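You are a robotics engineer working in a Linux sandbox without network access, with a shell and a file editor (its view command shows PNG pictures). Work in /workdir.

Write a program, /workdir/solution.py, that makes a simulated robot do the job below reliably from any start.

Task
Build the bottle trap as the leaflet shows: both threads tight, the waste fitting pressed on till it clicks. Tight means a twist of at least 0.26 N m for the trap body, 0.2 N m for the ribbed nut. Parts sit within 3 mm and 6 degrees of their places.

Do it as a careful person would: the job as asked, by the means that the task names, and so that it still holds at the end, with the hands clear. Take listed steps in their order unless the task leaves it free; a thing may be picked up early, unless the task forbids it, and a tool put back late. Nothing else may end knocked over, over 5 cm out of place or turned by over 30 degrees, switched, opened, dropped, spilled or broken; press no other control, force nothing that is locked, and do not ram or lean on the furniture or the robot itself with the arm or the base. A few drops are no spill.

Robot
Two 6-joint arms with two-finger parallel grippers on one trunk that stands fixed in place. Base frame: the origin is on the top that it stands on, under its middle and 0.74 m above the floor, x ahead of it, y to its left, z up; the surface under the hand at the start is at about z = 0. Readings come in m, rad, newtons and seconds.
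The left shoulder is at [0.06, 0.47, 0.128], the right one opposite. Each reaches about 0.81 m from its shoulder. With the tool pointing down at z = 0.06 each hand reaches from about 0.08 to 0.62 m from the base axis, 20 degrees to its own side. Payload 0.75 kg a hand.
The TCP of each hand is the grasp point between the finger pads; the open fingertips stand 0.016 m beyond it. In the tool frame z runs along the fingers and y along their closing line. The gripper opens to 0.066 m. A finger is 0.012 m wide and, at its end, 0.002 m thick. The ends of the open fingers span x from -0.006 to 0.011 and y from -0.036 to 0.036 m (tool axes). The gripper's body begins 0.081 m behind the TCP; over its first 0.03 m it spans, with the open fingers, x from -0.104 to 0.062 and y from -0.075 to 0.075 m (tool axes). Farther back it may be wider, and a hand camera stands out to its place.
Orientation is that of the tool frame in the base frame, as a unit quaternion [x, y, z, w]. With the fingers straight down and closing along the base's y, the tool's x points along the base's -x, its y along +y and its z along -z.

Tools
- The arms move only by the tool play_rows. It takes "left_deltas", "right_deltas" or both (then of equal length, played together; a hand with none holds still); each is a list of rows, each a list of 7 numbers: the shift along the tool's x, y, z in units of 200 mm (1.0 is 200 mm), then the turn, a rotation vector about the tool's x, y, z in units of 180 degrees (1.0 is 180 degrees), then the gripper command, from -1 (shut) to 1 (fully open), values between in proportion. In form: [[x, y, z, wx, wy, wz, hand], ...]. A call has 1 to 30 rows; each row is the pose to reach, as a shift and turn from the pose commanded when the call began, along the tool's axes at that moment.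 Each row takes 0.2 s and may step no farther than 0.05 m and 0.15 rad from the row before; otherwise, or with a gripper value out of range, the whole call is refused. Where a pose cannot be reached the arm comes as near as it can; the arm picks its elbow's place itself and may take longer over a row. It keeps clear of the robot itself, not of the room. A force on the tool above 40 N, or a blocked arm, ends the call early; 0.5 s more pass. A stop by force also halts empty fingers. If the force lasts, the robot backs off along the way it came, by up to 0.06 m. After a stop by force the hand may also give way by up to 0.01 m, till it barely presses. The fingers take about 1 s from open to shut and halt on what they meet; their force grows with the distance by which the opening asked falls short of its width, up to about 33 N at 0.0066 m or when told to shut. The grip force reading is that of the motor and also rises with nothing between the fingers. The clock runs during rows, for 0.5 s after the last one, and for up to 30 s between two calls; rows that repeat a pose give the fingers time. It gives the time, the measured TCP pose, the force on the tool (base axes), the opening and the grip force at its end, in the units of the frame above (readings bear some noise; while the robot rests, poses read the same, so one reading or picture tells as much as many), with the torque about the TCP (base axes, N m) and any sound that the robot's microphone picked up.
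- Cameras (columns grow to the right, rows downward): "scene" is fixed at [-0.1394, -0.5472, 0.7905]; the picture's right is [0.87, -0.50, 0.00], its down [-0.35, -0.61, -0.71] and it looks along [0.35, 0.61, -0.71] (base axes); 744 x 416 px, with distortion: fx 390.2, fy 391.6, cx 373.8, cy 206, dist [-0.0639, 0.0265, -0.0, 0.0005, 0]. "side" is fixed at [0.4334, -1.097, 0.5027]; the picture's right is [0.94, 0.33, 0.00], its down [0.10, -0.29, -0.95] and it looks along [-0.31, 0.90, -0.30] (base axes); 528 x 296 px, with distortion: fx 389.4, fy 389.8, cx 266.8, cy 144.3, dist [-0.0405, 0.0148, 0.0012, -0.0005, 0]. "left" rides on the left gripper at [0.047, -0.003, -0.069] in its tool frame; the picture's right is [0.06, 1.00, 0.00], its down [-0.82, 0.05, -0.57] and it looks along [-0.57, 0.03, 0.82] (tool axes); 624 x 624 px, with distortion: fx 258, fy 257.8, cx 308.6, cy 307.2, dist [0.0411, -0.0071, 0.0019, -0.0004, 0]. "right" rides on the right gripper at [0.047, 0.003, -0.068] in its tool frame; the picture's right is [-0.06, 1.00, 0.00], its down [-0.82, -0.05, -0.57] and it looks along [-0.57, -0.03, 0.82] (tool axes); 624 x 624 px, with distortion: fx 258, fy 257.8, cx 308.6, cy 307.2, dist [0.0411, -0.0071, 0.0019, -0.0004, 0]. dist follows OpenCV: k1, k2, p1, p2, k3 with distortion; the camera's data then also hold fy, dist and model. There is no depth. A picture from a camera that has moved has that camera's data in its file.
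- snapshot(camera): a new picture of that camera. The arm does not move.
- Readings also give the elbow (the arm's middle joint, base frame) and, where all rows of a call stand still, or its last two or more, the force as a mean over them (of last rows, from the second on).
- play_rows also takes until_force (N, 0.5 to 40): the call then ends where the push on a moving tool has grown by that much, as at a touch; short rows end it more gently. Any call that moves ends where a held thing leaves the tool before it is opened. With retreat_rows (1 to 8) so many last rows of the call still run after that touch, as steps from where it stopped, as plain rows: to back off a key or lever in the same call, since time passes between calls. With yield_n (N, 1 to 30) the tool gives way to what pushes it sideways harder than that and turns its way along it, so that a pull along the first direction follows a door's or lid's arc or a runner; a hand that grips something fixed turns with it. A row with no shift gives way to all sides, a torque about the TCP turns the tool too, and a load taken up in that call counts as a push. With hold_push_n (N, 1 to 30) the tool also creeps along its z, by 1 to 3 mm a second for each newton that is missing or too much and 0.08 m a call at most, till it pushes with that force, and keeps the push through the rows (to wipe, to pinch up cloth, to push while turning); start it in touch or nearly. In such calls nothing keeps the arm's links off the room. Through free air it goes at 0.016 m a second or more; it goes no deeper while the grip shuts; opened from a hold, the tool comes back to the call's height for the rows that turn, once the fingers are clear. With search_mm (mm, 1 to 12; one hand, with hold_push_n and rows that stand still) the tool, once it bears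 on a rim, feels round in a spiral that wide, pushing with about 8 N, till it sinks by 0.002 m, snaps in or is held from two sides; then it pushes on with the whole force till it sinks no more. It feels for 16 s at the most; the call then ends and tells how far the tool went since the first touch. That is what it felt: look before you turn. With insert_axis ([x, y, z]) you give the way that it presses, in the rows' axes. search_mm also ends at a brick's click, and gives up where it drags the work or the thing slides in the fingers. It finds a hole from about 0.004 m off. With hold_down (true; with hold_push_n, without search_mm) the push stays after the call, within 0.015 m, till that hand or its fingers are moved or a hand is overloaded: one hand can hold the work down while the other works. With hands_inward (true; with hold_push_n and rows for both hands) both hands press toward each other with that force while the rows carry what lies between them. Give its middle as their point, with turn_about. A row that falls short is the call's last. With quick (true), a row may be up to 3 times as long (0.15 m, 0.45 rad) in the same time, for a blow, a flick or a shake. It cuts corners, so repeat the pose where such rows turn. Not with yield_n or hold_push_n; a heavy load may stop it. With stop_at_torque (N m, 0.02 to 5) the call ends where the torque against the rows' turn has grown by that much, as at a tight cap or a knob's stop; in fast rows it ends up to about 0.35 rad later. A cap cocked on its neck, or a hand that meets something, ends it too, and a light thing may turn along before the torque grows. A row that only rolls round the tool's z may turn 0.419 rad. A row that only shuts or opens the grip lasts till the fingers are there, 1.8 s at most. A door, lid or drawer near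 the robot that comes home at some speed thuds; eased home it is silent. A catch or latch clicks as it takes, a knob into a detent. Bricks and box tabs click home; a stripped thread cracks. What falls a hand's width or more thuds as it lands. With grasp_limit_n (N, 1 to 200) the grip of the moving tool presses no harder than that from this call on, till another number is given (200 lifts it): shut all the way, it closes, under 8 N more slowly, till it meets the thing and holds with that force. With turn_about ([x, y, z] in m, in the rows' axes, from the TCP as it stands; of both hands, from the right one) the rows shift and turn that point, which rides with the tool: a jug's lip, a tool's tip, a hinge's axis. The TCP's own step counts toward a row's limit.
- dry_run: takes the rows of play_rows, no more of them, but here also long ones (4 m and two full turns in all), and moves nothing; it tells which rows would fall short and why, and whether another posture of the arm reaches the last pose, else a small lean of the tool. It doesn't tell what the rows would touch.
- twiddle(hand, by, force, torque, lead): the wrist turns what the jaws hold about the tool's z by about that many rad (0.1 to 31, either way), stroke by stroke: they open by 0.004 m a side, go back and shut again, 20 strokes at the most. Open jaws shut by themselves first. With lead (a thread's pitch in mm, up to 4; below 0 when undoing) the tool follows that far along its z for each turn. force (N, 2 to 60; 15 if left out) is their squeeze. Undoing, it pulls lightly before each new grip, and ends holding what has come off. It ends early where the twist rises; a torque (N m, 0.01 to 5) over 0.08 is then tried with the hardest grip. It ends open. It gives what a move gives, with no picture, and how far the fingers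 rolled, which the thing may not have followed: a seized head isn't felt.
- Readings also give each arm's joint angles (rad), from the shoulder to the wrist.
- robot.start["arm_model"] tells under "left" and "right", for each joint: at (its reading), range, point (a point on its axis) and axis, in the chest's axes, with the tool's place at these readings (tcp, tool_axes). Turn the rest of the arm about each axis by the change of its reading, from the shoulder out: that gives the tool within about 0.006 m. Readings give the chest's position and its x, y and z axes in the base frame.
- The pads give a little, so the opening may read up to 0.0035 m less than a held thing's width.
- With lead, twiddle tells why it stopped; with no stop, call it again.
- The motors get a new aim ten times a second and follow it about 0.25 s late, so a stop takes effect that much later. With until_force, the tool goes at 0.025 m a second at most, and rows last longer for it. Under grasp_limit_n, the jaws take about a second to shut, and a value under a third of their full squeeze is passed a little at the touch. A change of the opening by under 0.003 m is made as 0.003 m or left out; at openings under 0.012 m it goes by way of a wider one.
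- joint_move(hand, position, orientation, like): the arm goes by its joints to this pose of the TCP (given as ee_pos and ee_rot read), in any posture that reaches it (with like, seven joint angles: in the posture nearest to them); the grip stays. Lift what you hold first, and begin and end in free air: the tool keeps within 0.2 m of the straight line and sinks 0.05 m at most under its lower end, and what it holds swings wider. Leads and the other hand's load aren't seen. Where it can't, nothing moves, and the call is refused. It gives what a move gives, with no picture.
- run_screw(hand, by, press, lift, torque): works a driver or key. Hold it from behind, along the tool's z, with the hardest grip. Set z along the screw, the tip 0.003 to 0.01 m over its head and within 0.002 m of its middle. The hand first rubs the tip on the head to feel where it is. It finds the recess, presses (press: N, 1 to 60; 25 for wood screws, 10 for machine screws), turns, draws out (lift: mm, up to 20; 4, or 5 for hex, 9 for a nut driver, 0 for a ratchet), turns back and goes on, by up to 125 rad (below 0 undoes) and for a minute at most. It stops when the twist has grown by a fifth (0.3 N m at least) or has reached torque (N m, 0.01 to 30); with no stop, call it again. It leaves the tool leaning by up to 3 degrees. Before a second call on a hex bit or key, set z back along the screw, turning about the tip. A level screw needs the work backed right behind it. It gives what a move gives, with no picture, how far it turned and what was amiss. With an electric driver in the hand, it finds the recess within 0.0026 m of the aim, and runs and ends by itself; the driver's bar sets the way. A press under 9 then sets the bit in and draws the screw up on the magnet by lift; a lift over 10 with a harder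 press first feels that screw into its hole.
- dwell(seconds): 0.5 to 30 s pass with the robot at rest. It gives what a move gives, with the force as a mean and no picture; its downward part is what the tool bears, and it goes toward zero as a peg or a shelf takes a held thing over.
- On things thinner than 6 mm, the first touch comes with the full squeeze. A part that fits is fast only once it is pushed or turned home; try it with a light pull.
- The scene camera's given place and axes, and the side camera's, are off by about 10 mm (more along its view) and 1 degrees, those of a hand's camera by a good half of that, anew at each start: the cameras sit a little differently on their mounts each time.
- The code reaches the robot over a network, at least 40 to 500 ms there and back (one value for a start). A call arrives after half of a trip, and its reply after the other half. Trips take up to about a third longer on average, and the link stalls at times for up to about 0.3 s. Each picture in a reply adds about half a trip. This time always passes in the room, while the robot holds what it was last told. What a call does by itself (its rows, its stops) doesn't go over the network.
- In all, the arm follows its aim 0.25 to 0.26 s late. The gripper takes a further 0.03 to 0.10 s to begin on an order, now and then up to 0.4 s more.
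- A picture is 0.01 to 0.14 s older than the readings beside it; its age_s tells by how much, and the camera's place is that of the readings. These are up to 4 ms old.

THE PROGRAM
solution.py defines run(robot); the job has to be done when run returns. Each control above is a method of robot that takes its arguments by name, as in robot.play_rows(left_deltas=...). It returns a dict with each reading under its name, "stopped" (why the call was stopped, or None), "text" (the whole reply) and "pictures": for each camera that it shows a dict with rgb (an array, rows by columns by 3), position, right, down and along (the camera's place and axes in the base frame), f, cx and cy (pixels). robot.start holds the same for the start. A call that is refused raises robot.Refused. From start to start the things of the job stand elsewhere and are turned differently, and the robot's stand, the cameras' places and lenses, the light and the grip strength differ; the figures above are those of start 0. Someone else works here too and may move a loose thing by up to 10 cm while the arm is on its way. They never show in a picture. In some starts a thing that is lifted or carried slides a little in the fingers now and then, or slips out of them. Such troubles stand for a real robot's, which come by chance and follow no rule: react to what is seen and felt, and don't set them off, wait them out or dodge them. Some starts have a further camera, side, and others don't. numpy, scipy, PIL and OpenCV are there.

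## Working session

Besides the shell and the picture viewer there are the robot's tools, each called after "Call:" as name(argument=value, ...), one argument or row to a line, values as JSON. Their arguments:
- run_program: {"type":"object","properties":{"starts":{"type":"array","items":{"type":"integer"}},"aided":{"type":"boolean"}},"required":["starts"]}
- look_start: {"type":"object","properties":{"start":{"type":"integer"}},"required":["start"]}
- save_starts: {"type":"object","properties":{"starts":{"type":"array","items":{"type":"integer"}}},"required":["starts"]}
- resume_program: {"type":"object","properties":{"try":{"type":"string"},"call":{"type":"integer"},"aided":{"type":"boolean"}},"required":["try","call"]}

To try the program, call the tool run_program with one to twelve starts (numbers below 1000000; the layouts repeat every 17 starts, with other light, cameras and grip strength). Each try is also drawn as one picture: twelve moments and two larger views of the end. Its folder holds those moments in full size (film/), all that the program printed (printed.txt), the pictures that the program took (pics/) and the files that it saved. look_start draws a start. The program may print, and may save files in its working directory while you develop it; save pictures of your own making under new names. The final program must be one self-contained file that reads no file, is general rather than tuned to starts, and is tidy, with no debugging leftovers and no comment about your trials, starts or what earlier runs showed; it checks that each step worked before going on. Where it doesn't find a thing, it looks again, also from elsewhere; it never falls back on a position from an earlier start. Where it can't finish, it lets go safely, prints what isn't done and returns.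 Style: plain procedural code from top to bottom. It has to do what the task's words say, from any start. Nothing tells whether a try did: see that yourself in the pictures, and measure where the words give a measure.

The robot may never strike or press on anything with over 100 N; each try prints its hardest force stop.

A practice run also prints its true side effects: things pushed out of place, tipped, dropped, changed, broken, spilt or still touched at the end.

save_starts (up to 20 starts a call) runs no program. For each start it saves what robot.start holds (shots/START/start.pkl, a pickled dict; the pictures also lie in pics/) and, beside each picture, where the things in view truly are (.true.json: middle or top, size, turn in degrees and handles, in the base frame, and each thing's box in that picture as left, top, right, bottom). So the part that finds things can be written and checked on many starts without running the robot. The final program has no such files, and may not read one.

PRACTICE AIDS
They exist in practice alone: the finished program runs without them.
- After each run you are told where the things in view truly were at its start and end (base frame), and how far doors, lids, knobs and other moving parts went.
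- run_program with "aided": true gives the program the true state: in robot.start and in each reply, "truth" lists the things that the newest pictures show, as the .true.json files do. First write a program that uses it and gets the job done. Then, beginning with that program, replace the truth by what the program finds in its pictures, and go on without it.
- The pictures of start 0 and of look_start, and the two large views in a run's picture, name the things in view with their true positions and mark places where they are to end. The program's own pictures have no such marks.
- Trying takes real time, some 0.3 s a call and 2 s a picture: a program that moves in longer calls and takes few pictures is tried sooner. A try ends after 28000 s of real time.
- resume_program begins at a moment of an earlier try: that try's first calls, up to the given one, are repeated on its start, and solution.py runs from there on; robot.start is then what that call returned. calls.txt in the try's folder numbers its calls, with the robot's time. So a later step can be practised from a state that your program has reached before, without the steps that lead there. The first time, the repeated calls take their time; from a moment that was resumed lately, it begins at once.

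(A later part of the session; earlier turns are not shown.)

```bash
cd /workdir/dev; ls -la; wc -l *.py; cat mk.sh; cat arm.py
```

```text
total 900860
drwxr-xr-x 3 agent agent      4096 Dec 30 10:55 .
drwxr-xr-x 8 agent agent      4096 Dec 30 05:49 ..
-rw-r--r-- 1 agent agent     10567 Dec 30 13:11 arm.py
-rw-r--r-- 1 agent agent      1171 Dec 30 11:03 base.py
-rw-r--r-- 1 agent agent      4635 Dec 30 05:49 cal.py
-rw-r--r-- 1 agent agent      2637 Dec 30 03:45 cal1.py
-rw-r--r-- 1 agent agent       555 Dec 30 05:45 cal_0.pkl
-rw-r--r-- 1 agent agent       555 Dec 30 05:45 cal_12.pkl
-rw-r--r-- 1 agent agent       555 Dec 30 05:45 cal_13.pkl
-rw-r--r-- 1 agent agent       555 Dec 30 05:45 cal_19.pkl
-rw-r--r-- 1 agent agent       555 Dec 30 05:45 cal_3.pkl
-rw-r--r-- 1 agent agent       555 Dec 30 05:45 cal_5.pkl
-rw-r--r-- 1 agent agent       555 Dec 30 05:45 cal_6.pkl
-rw-r--r-- 1 agent agent 736750478 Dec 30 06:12 closeups.pkl
-rw-r--r-- 1 agent agent      3322 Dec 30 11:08 dbg.py
-rw-r--r-- 1 agent agent         1 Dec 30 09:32 e0.py
-rw-r--r-- 1 agent agent       800 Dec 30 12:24 e1.py
-rw-r--r-- 1 agent agent       279 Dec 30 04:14 e2.py
-rw-r--r-- 1 agent agent      1239 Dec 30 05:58 e3.py
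-rw-r--r-- 1 agent agent       427 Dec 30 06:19 e4.py
-rw-r--r-- 1 agent agent       811 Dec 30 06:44 e5.py
-rw-r--r-- 1 agent agent      1211 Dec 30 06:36 e6.py
-rw-r--r-- 1 agent agent       908 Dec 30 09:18 e7.py
-rw-r--r-- 1 agent agent       346 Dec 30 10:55 e8.py
-rw-r--r-- 1 agent agent      6504 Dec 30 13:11 eye.py
-rw-r--r-- 1 agent agent      2121 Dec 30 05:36 f1.py
-rw-r--r-- 1 agent agent      1390 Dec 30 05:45 f2.py
-rw-r--r-- 1 agent agent       647 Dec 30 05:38 f3.py
-rw-r--r-- 1 agent agent      3933 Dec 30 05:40 f4.py
-rw-r--r-- 1 agent agent      4135 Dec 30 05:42 f5.py
-rw-r--r-- 1 agent agent      1675 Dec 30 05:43 f6.py
-rw-r--r-- 1 agent agent     14596 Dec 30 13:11 find.py
-rw-r--r-- 1 agent agent     22959 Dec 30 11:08 job.py
-rw-r--r-- 1 agent agent      1680 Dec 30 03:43 kin0.py
-rw-r--r-- 1 agent agent      2346 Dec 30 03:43 kin1.py
-rw-r--r-- 1 agent agent      1465 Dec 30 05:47 known_12.pkl
-rw-r--r-- 1 agent agent       963 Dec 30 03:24 lib0.py
-rw-r--r-- 1 agent agent      5750 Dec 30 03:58 lib1.py
-rw-r--r-- 1 agent agent   4672640 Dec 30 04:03 mean_12_left.npy
-rw-r--r-- 1 agent agent   4672640 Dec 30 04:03 mean_12_right.npy
-rw-r--r-- 1 agent agent   4672640 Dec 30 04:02 mean_1_left.npy
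-rw-r--r-- 1 agent agent   4672640 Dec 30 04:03 mean_1_right.npy
-rwxr-xr-x 1 agent agent       181 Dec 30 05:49 mk.sh
-rw-r--r-- 1 agent agent       796 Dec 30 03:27 mont.py
-rw-r--r-- 1 agent agent      1410 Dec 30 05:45 off.py
drwxr-xr-x 2 agent agent      4096 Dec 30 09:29 old
-rw-r--r-- 1 agent agent      1433 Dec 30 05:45 p1.py
-rw-r--r-- 1 agent agent       956 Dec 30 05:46 p2.py
-rw-r--r-- 1 agent agent      5764 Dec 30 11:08 parts.py
-rw-r--r-- 1 agent agent       820 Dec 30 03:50 plot.py
-rw-r--r-- 1 agent agent      1012 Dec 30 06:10 r1.py
-rw-r--r-- 1 agent agent      2352 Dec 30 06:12 r2.py
-rw-r--r-- 1 agent agent       590 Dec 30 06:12 r3.py
-rw-r--r-- 1 agent agent       723 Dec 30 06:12 r4.py
-rw-r--r-- 1 agent agent      2723 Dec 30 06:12 r5.py
-rw-r--r-- 1 agent agent 166698127 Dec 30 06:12 raw.pkl
-rw-r--r-- 1 agent agent     15172 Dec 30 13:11 room.py
-rw-r--r-- 1 agent agent      2848 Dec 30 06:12 sec.pkl
-rw-r--r-- 1 agent agent      4936 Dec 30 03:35 sfm.py
-rw-r--r-- 1 agent agent       692 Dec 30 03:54 show.py
-rw-r--r-- 1 agent agent       422 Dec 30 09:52 sub.py
-rw-r--r-- 1 agent agent       409 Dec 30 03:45 t1.py
-rw-r--r-- 1 agent agent      1116 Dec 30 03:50 t2.py
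-rw-r--r-- 1 agent agent       440 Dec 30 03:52 t3.py
-rw-r--r-- 1 agent agent      1165 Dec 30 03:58 t4.py
-rw-r--r-- 1 agent agent       549 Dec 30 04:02 t5.py
-rw-r--r-- 1 agent agent      1100 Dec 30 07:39 t6.py
   287 arm.py
    23 base.py
    84 cal.py
    45 cal1.py
    63 dbg.py
     1 e0.py
    20 e1.py
     7 e2.py
    20 e3.py
    11 e4.py
    16 e5.py
    23 e6.py
    18 e7.py
     9 e8.py
   153 eye.py
    33 f1.py
    27 f2.py
    10 f3.py
    55 f4.py
    57 f5.py
    28 f6.py
   266 find.py
   533 job.py
    32 kin0.py
    48 kin1.py
    21 lib0.py
   112 lib1.py
    18 mont.py
    24 off.py
    23 p1.py
    13 p2.py
   104 parts.py
    12 plot.py
    19 r1.py
    37 r2.py
    11 r3.py
    14 r4.py
    40 r5.py
   316 room.py
   101 sfm.py
    11 show.py
    12 sub.py
     8 t1.py
    21 t2.py
     6 t3.py
    25 t4.py
    14 t5.py
    15 t6.py
  2846 total
#!/bin/bash
cd /workdir/dev; cat arm.py eye.py cal.py parts.py find.py room.py $( [ -f job.py ] && echo job.py ) dbg.py $1.py > ../solution.py; python3 -m py_compile ../solution.py
import cv2
import numpy as np
from scipy.ndimage import uniform_filter
from scipy.spatial import cKDTree
from scipy.spatial.transform import Rotation

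HANDS = ('left', 'right')
UP = np.array([0.0, 0.0, 1.0])

# ---------------------------------------------------------------- the arms

SHOULDER = {'left': np.array([0.06, 0.47, 0.128]), 'right': np.array([0.06, -0.47, 0.128])}
AXES = np.array([[0, 0, 1], [0, 1, 0], [0, 1, 0], [0, 0, 1], [0, 1, 0], [0, 0, 1.0]])
LINKS = np.array([[0, 0, 0], [0.05955, 0, 0.3], [0, 0, 0.3], [0, 0, 0], [0, 0, 0], [0, 0, 0.1998]])
SIGNS = {'left': np.array([-1, 1, 1, -1, 1, -1]), 'right': np.ones(6)}
LIMITS = np.array([[-3.0, -1.78, 0.06, -3.0, -1.8, -3.0], [3.0, 1.2, 3.05, 3.0, 2.17, 3.0]])
STIFFNESS = 300.0

S = {}


def need(condition, complaint):
    if not condition:
        raise RuntimeError(complaint)


def turn(vector):
    return cv2.Rodrigues(np.asarray(vector, float))[0]


def turn_of(matrix):
    return Rotation.from_matrix(matrix).as_rotvec()


def other(hand):
    return HANDS[hand == 'left']


def chain(hand, q):
    """Place, axes and Jacobian of the tool at these joint angles."""
    p, R, points, axes = SHOULDER[hand], np.eye(3), [], []
    for axis, link, angle in zip(AXES, LINKS, q):
        points.append(p)
        axes.append(R @ axis)
        R = R @ turn(axis * angle)
        p = p + R @ link
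    axes = np.array(axes)
    return p, R, np.vstack([np.cross(axes, p - np.array(points)).T, axes.T])


def truly(hand, q):
    """The same for joint readings, put right by the calibration."""
    p, R, J = chain(hand, q + S['cal'][hand][:6])
    return p + S['cal'][hand][12:], R, J


def solve(hand, p, R, q):
    """Joint readings, near q, at which the tool truly has this pose."""
    for _ in range(60):
        c, Rc, J = truly(hand, q)
        miss = np.r_[p - c, turn_of(R @ Rc.T)]
        if np.abs(miss).max() < 1e-6:
            break
        step = np.linalg.solve(J.T @ J + 1e-6 * np.eye(6), J.T @ miss)
        q = q + step / max(1, np.abs(step).max() / 0.3)
    return q


def joints(hand):
    """The joint readings, refined by the more finely read tool pose."""
    now = S['now']
    q = np.array(now[hand + '_joint angles'])[[0, 1, 3, 4, 5, 6]] * SIGNS[hand]
    p, R, J = chain(hand, q)
    miss = np.r_[now[hand + '_ee_pos'] - p, turn_of(Rotation.from_quat(now[hand + '_ee_rot']).as_matrix() @ R.T)]
    weight = np.repeat([1e4, 1e3], 3)
    rows = np.vstack([J * weight[:, None], 2e3 * np.eye(6)])
    return q + np.linalg.lstsq(rows, np.r_[miss * weight, np.zeros(6)], rcond=None)[0]


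def pose(hand):
    return truly(hand, joints(hand))[:2]


def bearing(hand, p):
    return np.arctan2(p[1] - SHOULDER[hand][1], p[0] - SHOULDER[hand][0])


def down(yaw, pitch=0.0, lean=0.0):
    """Fingers down, the camera looking toward yaw; pitch swings the fingers that way, lean to its left."""
    return turn([0, 0, yaw]) @ turn([lean, 0, 0]) @ turn([0, -pitch, 0]) @ np.diag([-1.0, 1.0, -1.0])


def wrap(angle, period=2 * np.pi):
    return (angle + period / 2) % period - period / 2


def posture(hand, p, R):
    """Joint readings for a pose, with the elbow up and the forearm unrolled."""
    wrist = p - LINKS[5, 2] * R[:, 2]
    toward = bearing(hand, wrist)
    out, high = np.linalg.norm((wrist - SHOULDER[hand])[:2]), wrist[2] - SHOULDER[hand][2]
    bend, crank = 2 * np.arccos(min(np.hypot(out, high) / 0.606, 0.999)), np.arctan2(LINKS[1, 0], LINKS[1, 2])
    rise = np.arctan2(out, high) - bend / 2
    pitch = np.pi - np.arctan2(R[:2, 2] @ [np.cos(toward), np.sin(toward)], -R[2, 2])
    roll = wrap(toward + np.pi / 2 - np.arctan2(R[1, 1], R[0, 1]))
    return solve(hand, p, R, np.array([toward, rise - crank, bend + crank, 0.0, pitch - rise - bend, roll]))


def call(name, **arguments):
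    reply = getattr(S['robot'], name)(**arguments)
    if 'left_ee_pos' in reply:
        S['now'] = reply
    return reply


def slack(q):
    """By how much each joint trails its aim: the sag under its load, and the play that friction leaves."""
    elbow = 0.05955 * np.cos(q[1]) + 0.3 * np.sin(q[1])
    load = 7.4 * elbow + 11.3 * (elbow + 0.3 * np.sin(q[1] + q[2])) + 0.7 * np.sin(q[1] + q[2] + q[4])
    return 1e-3 * np.array([0, -3.3 - 3.1 * load, -6.5, 0, 0, 0]), 1e-3 * np.array([2.7, 7 + 2 * abs(load), 7.8, 2.6, 3.5, 3.5])


def rows_for(hand, aims):
    p0, R0, _ = chain(hand, S['aim'][hand])
    poses = [chain(hand, aim) for aim in aims]
    return {hand + '_deltas': [[*(R0.T @ (p - p0) / 0.2), *(turn_of(R0.T @ R) / np.pi), S['grip'][hand]] for p, R, _ in poses]}


def play(hand, aims, **options):
    reply = call('play_rows', **rows_for(hand, aims), **options)
    S['aim'][hand] = aims[-1]
    S['snapped'] |= 'snap' in reply['text'] or 'click' in reply['text']
    if reply['stopped'] or 'out of reach' in reply['text']:
        S['adrift'] = set(HANDS)
        raise RuntimeError(f'the {hand} arm was stopped: {reply["stopped"] or "out of reach"}')


def sync(hand):
    """Where the commanded pose isn't known, make it so by commanding the one that the arm has."""
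    if hand in S['adrift']:
        S['adrift'].remove(hand)
        q = joints(hand)
        S['aim'][hand] = q + slack(q)[0]
        p, R, _ = chain(hand, S['aim'][hand])
        try:
            call('joint_move', hand=hand, position=list(p), orientation=list(Rotation.from_matrix(R).as_quat()),
                 like=list(S['now'][hand + '_joint angles']))
        except S['robot'].Refused:
            S['adrift'].add(hand)


def follow(hand, path):
    """Play a path of joint angles, each aim set ahead by the joint's sag and friction."""
    sync(hand)
    for first in range(0, len(path), 28):
        part = path[first:first + 28]
        q = joints(hand)
        sag, band = slack(q)
        lead = np.clip((S['aim'][hand] - q - sag) / band, -2.0, 2.0)
        way = np.abs(part[-1] - q)
        edge = np.clip(0.75 + way / 0.04, 0, 1)
        aims = []
        for goal in part:
            sense = np.sign(goal - q)
            moving = (np.abs(goal - q) > 0.3e-3) & (way > 0.8e-3)
            lead = np.where(moving & (lead * sense < edge), sense * edge, lead)
            lead = np.where(way > 0.02, np.clip(lead, -1, 1), lead)
            sag, band = slack(goal)
            aims.append(goal + sag + lead * band)
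            q = goal
        play(hand, aims + aims[-1:] * 2)


def line(hand, p, R, step=0.025):
    """Move the tool along a straight line."""
    p0, R0 = pose(hand)
    spin = turn_of(R0.T @ R)
    count = int(max(np.linalg.norm(p - p0) / step, np.linalg.norm(spin) / 0.11)) + 1
    path = [joints(hand)]
    for share in np.arange(1, count + 1) / count:
        path.append(solve(hand, p0 + (p - p0) * share, R0 @ turn(spin * share), path[-1]))
    follow(hand, path[1:])


def rise(hand, height):
    p, R = pose(hand)
    line(hand, p + UP * height, R, 0.01)


def swing(hand, goal):
    """Move by the joints to these joint readings."""
    q = joints(hand)
    poses = [chain(hand, q + (goal - q) * share) for share in np.linspace(0, 1, 21)]
    pace = max(max(np.linalg.norm(b[0] - a[0]) / 0.03, np.linalg.norm(turn_of(a[1].T @ b[1])) / 0.115)
               for a, b in zip(poses, poses[1:]))
    count = int(20 * pace) + 1
    follow(hand, [q + (goal - q) * k / count for k in range(1, count + 1)])


def nudge(hand, step):
    """Move only the joints that step names, and leave all of them at ease."""
    sync(hand)
    q = joints(hand)
    sag, band = slack(q)
    rows = int(abs(step[1]) / 0.006) + 1
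    push = [q + step * k / rows + sag + np.sign(step) * band for k in range(1, rows + 1)]
    play(hand, push + push[-1:] * 2 + [q + step + sag] * 2)


def placed(hand, point=np.zeros(3)):
    """Where a point of the tool's frame is, and how it moves with each joint."""
    p, R, J = truly(hand, joints(hand))
    return p + R @ point, J[:3] + np.cross(J[3:].T, R @ point).T


def settle(hand, point, goal, gap=0.0, within=0.0006):
    """Work a point of the tool's frame to where the shoulder alone would lower it by gap onto the goal.

    The wrist does the fine work, since the other joints stick.
    """
    R = pose(hand)[1]
    for count in range(14):
        p, J = placed(hand, point)
        drop, *wrist = np.linalg.solve(J[:, [1, 3, 4]], goal - p)
        aside, high = np.linalg.norm(J[:2, 3:5] @ wrist), -J[2, 1] * drop - gap
        slow = 1 + max(count - 7, 0) / 5
        if aside < within * slow and abs(high) < max(0.0008, gap / 3) * slow:
            return
        if aside > 0.004:
            line(hand, goal + J[:, 1] * gap / J[2, 1] - R @ point, R, 0.004)
        else:
            step = np.array([0, -high / J[2, 1] * (abs(high) >= max(0.0008, gap / 3)), 0, *wrist, 0])
            step[3:5] *= np.abs(step[3:5]) * 0.2 > within / 2
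            nudge(hand, step)
    raise RuntimeError(f'the {hand} hand does not get to its place')


def sink(hand, depth):
    """Lower the tool by the shoulder alone, which keeps its line best; gives what it fell short by."""
    goal = pose(hand)[0][2] - depth
    for extra in (0, 0.001, 0.002, 0.004):
        p, J = placed(hand)
        if p[2] - goal < 0.001:
            break
        nudge(hand, np.eye(6)[1] * (goal - extra - p[2]) / J[2, 1])
    return pose(hand)[0][2] - goal


def ease(hand, height=0.002):
    """Lift the tool a little by the shoulder alone."""
    nudge(hand, np.eye(6)[1] * height / placed(hand)[1][2, 1])


def press(hand, force):
    """Aim so far beyond where the tool is that it pushes down with about this force; 0 sets the arm at ease."""
    sync(hand)
    q = joints(hand)
    sag, band = slack(q)
    aim = q + sag + np.eye(6)[1] * band[1] * (force > 0)
    aim[1:3] -= force * placed(hand)[1][2, 1:3] / STIFFNESS
    play(hand, [S['aim'][hand] + (aim - S['aim'][hand]) * min(k / 3, 1) for k in range(1, 6)])


def roll(hand, angle):
    count = int(abs(angle) / 0.3) + 1
    play(hand, [S['aim'][hand] + np.eye(6)[5] * angle * min(k / count, 1) for k in range(1, count + 3)])


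def twist(hand):
    """The torque with which the hand turns the work about the tool's z."""
    return -float(np.dot(S['now'][hand + '_wrist_torque'], pose(hand)[1][:, 2]))


def fingers(hand, width):
    grip = float(np.clip(width / 0.033 - 1, -1, 1))
    if grip != S['grip'][hand]:
        S['grip'][hand] = grip
        play(hand, [S['aim'][hand]] * 6)


def shut(hand, force=200):
    S['grip'][hand] = -1.0
    play(hand, [S['aim'][hand]] * (6 if force > 8 else 14), grasp_limit_n=force)


def opening(hand):
    return S['now'][hand + '_grip_width']
```

```bash
cd /workdir/dev; cat room.py
```

```text
# ---------------------------------------------------------------- getting about

SIDE = {'left': 1, 'right': -1}
GIRTH = {name: 1e-3 * max(r for r, _ in section) for name, section in SECTIONS.items()}


def box(x, y, z):
    steps = [np.linspace(*span, max(2, int((span[1] - span[0]) / 0.014) + 1)) for span in (x, y, z)]
    return np.array(np.meshgrid(*steps)).reshape(3, -1).T


def hand_points(width):
    """Points on the fingers, the gripper's body, the cameras and the wrist, in the tool's frame."""
    tip = np.array([[-0.002, 0, 0.016], [0.009, 0, 0.016], [-0.002, 0.003, 0.016], [0.009, 0.003, 0.016]])
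    knuckle = np.array([[-0.027, 0.005, -0.05], [0.03, 0.005, -0.05], [-0.02, 0.032, -0.05], [0.03, 0.032, -0.05]])
    finger = np.vstack([np.linspace(tip, knuckle, 8).reshape(-1, 3), box((-0.025, 0.028), (0.005, 0.036), (-0.08, -0.05))])
    finger += [0, width / 2, 0]
    return np.vstack([finger, finger * [1, -1, 1], box((-0.035, 0.035), (-0.075, 0.075), (-0.11, -0.081)),
                      box((-0.104, -0.04), (-0.024, 0.024), (-0.13, -0.09)), box((0.035, 0.064), (-0.02, 0.02), (-0.09, -0.063)),
                      box((-0.035, 0.035), (-0.035, 0.035), (-0.23, -0.125))])


def shell(name):
    """Points on a part's outside."""
    angles = np.radians(np.arange(0, 360, 30))
    return np.vstack([carry(inner, np.c_[GIRTH[piece] * np.cos(angles), GIRTH[piece] * np.sin(angles), np.full(12, z)])
                      for piece, inner in PIECES[name] for z in np.linspace(0, HEIGHT[piece], 6)])


def burden(hand, width):
    """Points on the hand and on what it holds, in the tool's frame."""
    if hand not in S['held']:
        return hand_points(width)
    name, T = S['held'][hand]
    return np.vstack([hand_points(width), carry(T, shell(name))])


def gaps(points, but=()):
    """How far these points stay from the mast, from the places where the leaflet may lean, and from each part."""
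    x, y, z = points.T
    found = [np.hypot(x, y) - np.where(z < 0.1, 0.05, 0.03), np.maximum(0.2 + 0.4 * z - np.abs(x - 0.115), np.abs(y) - 0.34)]
    for name, T in S['things'].items():
        for piece, inner in PIECES[name] if name not in but else []:
            local = carry(np.linalg.inv(T @ inner), points)
            beyond = np.c_[np.hypot(local[:, 0], local[:, 1]) - GIRTH[piece], np.abs(local[:, 2] - HEIGHT[piece] / 2) - HEIGHT[piece] / 2]
            found.append(np.linalg.norm(np.maximum(beyond, 0), axis=1) + np.minimum(beyond.max(1), 0))
    return np.min(found, axis=1)


def clearance(points, but=()):
    return gaps(points, but).min()


def arm_points(hand):
    """Points round an arm's links and on its hand, as it stands."""
    T = frame(*pose(hand))
    links = np.linspace([SHOULDER[hand], S['now'][hand + '_elbow']], [S['now'][hand + '_elbow'], carry(T, -LINKS[5])], 12)
    sleeve = 0.045 * np.r_[np.eye(3), -np.eye(3)]
    return np.vstack([(links.reshape(-1, 1, 3) + sleeve).reshape(-1, 3), carry(T, burden(hand, opening(hand)))])


def off_trays(p):
    """How far a place lies outside the trays (below 0 on one of them)."""
    return min((np.abs(carry(np.linalg.inv(T), p)[:2]) - TRAY[:2]).max() for T in S['trays'].values())


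def reachable(hand, p, R):
    q = posture(hand, p, R)
    return bool((q > LIMITS[0]).all() and (q < LIMITS[1]).all() and np.linalg.norm(truly(hand, q)[0] - p) < 1e-4)


def passable(hand, path):
    """Whether the arm can follow this path of joint readings clear of the robot itself."""
    sync(hand)
    rows = np.array(rows_for(hand, path)[hand + '_deltas'])
    for before, row in zip(rows, rows[1:]):
        if np.linalg.norm(row[3:6] - before[3:6]) > 1:
            row[3:6] *= 1 - 2 / np.linalg.norm(row[3:6])
    text = call('dry_run', **{hand + '_deltas': rows.tolist()})['text']
    if 'fall short' in text: print('   dry', mm(truly(hand, path[-1])[0]), text[:38], text[text.find('('):][:120])  #D
    return 'fall short' not in text


def route(hand, p, R, lift=0.0):
    """A way up, across and down by at least lift to a pose, as postures; None where there is none.

    It goes no higher than it takes to keep as clear of everything as at its ends, and round the mast if need be.
    """
    if not (reachable(hand, p, R) and reachable(hand, p + UP * lift, R)):
        return None
    p0, R0 = pose(hand)
    points, neighbour = burden(hand, opening(hand)), cKDTree(arm_points(other(hand)))

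    def margins(path):
        swept = np.vstack([carry(frame(*truly(hand, q)[:2]), points) for q in path])
        return np.r_[gaps(swept), swept[:, 2].min() - 0.015, neighbour.query(swept, distance_upper_bound=0.05)[0].min() - 0.015]

    def spaced(way):
        counts = [3, *[24 // (len(way) - 3)] * (len(way) - 3), 3]
        return np.vstack([np.linspace(a, b, count + 1)[1:] for a, b, count in zip(way, way[1:], counts)])

    first, last, ways = joints(hand), posture(hand, p, R), []
    wanted = np.minimum(np.minimum(margins([first]), margins([last])) - 0.003, 0.022)
    for height in np.arange(min(p0[2], p[2], 0.3), 0.31, 0.015):
        ends = [np.r_[end[:2], max(end[2], height)] for end in (p0, p + UP * lift)]
        if ways and not (reachable(hand, ends[0], R0) and reachable(hand, ends[1], R)):
            break
        a, b = solve(hand, ends[0], R0, first), posture(hand, ends[1], R)
        middle, axes, _ = truly(hand, (a + b) / 2)
        hubs = [np.array([0.2, np.clip(y, -0.25, 0.25), middle[2]]) for y in (middle[1], max(p0[1], p[1], key=abs))]
        for detour in [[], *([posture(hand, hub, axes)] for hub in hubs if reachable(hand, hub, axes))]:
            way = [first, a, *detour, b, last]
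            lack = np.maximum(wanted - margins(spaced(way)), 0)
            ways.append((max(lack[0] / 2, lack[1:].max()) + 0.015 * height + 0.001 * len(detour), lack, way))
            if lack[0] < 0.002:
                break
        if lack.max() < 0.002:
            break
    for _, lack, way in sorted(ways, key=lambda option: option[0])[:3]:
        if passable(hand, spaced(way)):
            if lack.max() > 0.006 or len(way) > 4: print('   route', hand, len(way), 'lack', mm(lack), mm(p), 'height', mm(truly(hand, way[1])[0][2]))  #D
            return way[1:]
    return None


def travel(hand, p, R, way=None):
    way = way or route(hand, p, R)
    need(way, f'a place is beyond the {hand} arm')
    top, axes, _ = truly(hand, way[0])
    if top[2] > pose(hand)[0][2] + 0.001:
        line(hand, top, axes)
    for q in way[1:-1]:
        swing(hand, q)
    if truly(hand, way[-2])[0][2] > p[2] + 0.001:
        line(hand, p, R)


def visit(hand, p, yaw=0.0, pitch=0.0, lean=0.0):
    """Go to a place above the parts, if it can be reached; the angles are in degrees, yaw counted from the arm's bearing."""
    p = np.array(p, float)
    R = down(bearing(hand, p) + SIDE[hand] * np.radians(yaw), np.radians(pitch), SIDE[hand] * np.radians(lean))
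    way = route(hand, p, R)
    if way:
        travel(hand, p, R, way)
    return bool(way)


def park(hand):
    p = np.array([0.2, SIDE[hand] * 0.45, 0.3])
    if np.linalg.norm(pose(hand)[0] - p) > 0.02:
        travel(hand, p, down(bearing(hand, p)))


def views_from(hand, spot, stations):
    """Look from each station: x and y (to the hand's own side) from the spot, height, and the angles of visit."""
    return [look(hand) for x, y, z, *angles in stations if visit(hand, [spot[0] + x, spot[1] + SIDE[hand] * y, z], *angles)]


# ---------------------------------------------------------------- keeping track of the parts

SURE = 0.45


def calibrate_on_tray(hand):
    """Calibrate one arm on the tray beside it; gives the views, a picture of the fingers alone and the tray's pose."""
    views = views_from(hand, [0.14, SIDE[hand] * 0.23], [(0, 0, 0.28, 0), (0, 0, 0.26, -85), (0, 0, 0.26, 85)])
    need(views, f'the {hand} hand does not get above its tray')
    tray = max((find_tray(view) for view in views), key=lambda guess: guess[0])[1]
    views += views_from(hand, tray[:2, 3], [(0.02, -0.03, 0.2, 165, -10), (-0.02, 0.09, 0.2, 0, 15), (0.07, 0.02, 0.21, 0, 0, -25),
                                            (-0.06, 0.02, 0.21, 0, 0, 25), (0, -0.04, 0.24, 0, -25), (0, -0.17, 0.2, 0)])
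    shadow = {hand: dict(views[0], rgb=np.uint8(np.sort([view['rgb'] for view in views], 0)[-3:].mean(0)))}
    calibrate([], shadow, {}, [45, 30, 15, 8, 4, 2])
    guesses = [find_tray(view) for view in views[:3]]
    best = int(np.argmax([match for match, _ in guesses]))
    views.insert(0, views.pop(best))
    tray = {hand: guesses[best][1]}
    for count in (1, 2, 3, 4, 6, len(views)):
        calibrate(views[:count], shadow, tray, [30, 20, 10, 4] if count < 4 else [15, 6, 3])
    park(hand)
    return views, shadow, tray


def survey():
    """Calibrate both arms and find all parts."""
    views, shadows, trays = [], {}, {}
    S.update(things={}, lost={}, cal={hand: np.zeros(15) for hand in HANDS})
    for hand in HANDS:
        rise(hand, max(0.3 - pose(hand)[0][2], 0))
    for hand in HANDS:
        park(hand)
    for hand in HANDS:
        seen, shadow, tray = calibrate_on_tray(hand)
        views += seen
        shadows.update(shadow)
        trays.update(tray)
    calibrate(views, shadows, trays, [15, 8, 4, 2])
    for name in ('ring', 'washer', 'nut', 'cup', 'tube', 'fitting', 'body', 'strainer'):
        T, share = find(name, views, S['things'])
        print('  found', name, mm(T[:3, 3]), round(T[2, 2], 2), round(share, 2))  #D
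        if share > SURE:
            S['things'][name] = T
        else:
            lose(name, BENCH)
    for hand in HANDS:
        views += views_from(hand, S['things'].get('cup', frame(BENCH))[:2, 3], [
            (0, 0.01, 0.22, 0), (0.02, 0, 0.14, 90), (0.02, 0, 0.14, -90), (0, 0.02, 0.13, 0), (0, 0.05, 0.17, 0, 30), (0, 0.01, 0.19, 165)])
        park(hand)
    things = {**trays, **S['things']}
    shares = calibrate(views, shadows, things, [6, 3, 2])
    S['trays'], S['things'] = {hand: things.pop(hand) for hand in HANDS}, things
    S['bare'] = [np.r_[T[:2, 3], FLOOR] for name, T in things.items() if name in ('nut', 'fitting', 'strainer') and off_trays(T[:3, 3]) < -0.025]
    print('  shares', np.round(np.percentile([s for s in shares if s], [10, 50, 90]), 2))  #D
    need(np.median([share for share in shares if share]) > SURE, 'the cameras do not agree on the trays')


def lose(name, place):
    S['things'].pop(name, None)
    S['lost'][name] = place


def nearest_hand(p):
    return HANDS[int(p[1] < 0)]


def seek(name):
    """Look for a part that has gone, first round its last place and then all over the table."""
    views = []
    S['seeks'] += 1
    for spot in (S['lost'].pop(name), BENCH + [0, 0.04, 0], BENCH - [0, 0.04, 0], *(T[:3, 3] for T in S['trays'].values())):
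        hand = nearest_hand(spot)
        spot = np.clip(spot[:2], [0.13, -0.3], [0.22, 0.3])
        skew = 17 * (S['seeks'] % 3 - 1)
        views += views_from(hand, spot, [(0, 0.03, 0.25, skew), (0.03, 0.03, 0.24, 80 + skew), (0.03, 0.03, 0.24, skew - 80),
                                         (0, 0.08, 0.22, skew, 20), (0, -0.02, 0.25, skew, -25)])
        park(hand)
        T, share = find(name, views[-10:], S['things'])
        print('  sought', name, mm(T[:3, 3]), round(T[2, 2], 2), round(share, 2))  #D
        if share > SURE:
            S['things'][name] = T
            return


def around(name, view):
    """The parts that may hide this one in the view."""
    held = [(part, frame(*pose(hand)) @ T) for hand, (part, T) in S['held'].items()]
    return [(part, T) for part, T in [*S['things'].items(), *held] if part != name]


def sight(name, view, span=0.008):
    """Put a part's place right by this view."""
    T = S['things'][name]
    if T[2, 2] < 0.9:
        spread = [0.002, 0.002, 0.001, 0.04, 0.04, 0.06]
    else:
        tilt = 0.015 * (name == 'stack' and bool(S['steady']))
        spread = [0.002, 0.002, 0.0005, tilt, tilt, 0.1 * (name in ('body', 'stack'))]
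    P, share = locate(name, [T], view, (span, span, 0), spread, around(name, view))
    print('   sight', name, mm(P[:3, 3]), 'moved', mm(P[:3, 3] - T[:3, 3]), 'tilt', np.degrees(P[:2, 2]).round(1), round(share, 2))  #D
    if share < SURE:
        lose(name, T[:3, 3])
    need(share >= SURE, f'the {name} is not where it was')
    S['things'][name] = P


def check_neighbours(name, view):
    """Make sure that the parts round this one, as far as the view shows them, are where they were."""
    eye = np.linalg.inv(camera(view))
    for part, T in list(S['things'].items()):
        others = around(part, view)
        if part == name or (part == 'stack' and S['steady']) or np.linalg.norm(T[:3, 3] - S['things'][name][:3, 3]) > 0.2:
            continue
        if len(part_outline(view, part, eye @ T, [(thing, eye @ P) for thing, P in others])[1]) > 60:
            if refine(part, T, [view], (0.002, 0.002, 0.001, 0, 0, 0), others=others)[1] < 0.2:
                lose(part, T[:3, 3])
                raise RuntimeError(f'the {part} is not where it was')


def inspect(hand, view):
    """See how the part sits in the fingers; tells whether it is there."""
    name, T = S['held'][hand]
    spread = (0.002, 0.002, 0.002, 0.05, 0.05, 0.05)
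    P, share = locate(name, [T], view, (0.004, 0.004, 0.004), spread, held=True)
    if name in HUE:
        level, plain = locate(name, [T], view, (0.004, 0.004, 0.004), (0.002, 0.002, 0.002, 0, 0, 0), held=True)
        if plain > share - 0.08:
            P, share = level, plain
    if share < SURE:
        pad = frame(PAD)
        pivoted = [pad @ frame(0, turn([0, angle, 0])) @ np.linalg.inv(pad) @ T for angle in np.arange(-0.45, 0.5, 0.1)]
        P, share = locate(name, pivoted, view, (0.006, 0.002, 0.008), spread, held=True)
    print('   held', name, mm(P[:3, 3]), 'tilt', np.degrees(P[:2, 2]).round(1), 'moved', mm(P[:3, 3] - T[:3, 3]), 'w', opening(hand), round(share, 2))  #D
    if share >= SURE:
        S['held'][hand] = name, P
    return share >= SURE


def join(name, level):
    """Count the part as a piece of the stack, with its base at this level; with None, no longer."""
    S['stack'] = {part: z for part, z in {**S['stack'], name: level}.items() if z is not None}
    PIECES['stack'] = [(piece, frame(UP * z) @ inner) for part, z in S['stack'].items() for piece, inner in PIECES[part]]
    HEIGHT['stack'] = max(z + HEIGHT[part] for part, z in S['stack'].items())


def rest_of_stack(name):
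    return [(part, S['things']['stack'] @ frame(UP * level)) for part, level in S['stack'].items() if part != name]


def gauge(name, view, span=0.004, aside=0.0):
    """The pose of one piece of the stack, fitted by itself, and the share of its outline that was found."""
    T, others = S['things']['stack'] @ frame(UP * S['stack'][name]), rest_of_stack(name)
    free = 0.0004 + aside / 2
    P, share = locate(name, [T], view, (aside, aside, span), (free, free, 0.003, 0, 0, 0.1 * (name == 'body')), others)
    print('   gauge', name, mm(P[:3, 3]), 'moved', mm(P[:3, 3] - T[:3, 3]), round(share, 2), name in HUE and tint(name, P, [view], others))  #D
    return P, share * (name not in HUE or tint(name, P, [view], others))
```

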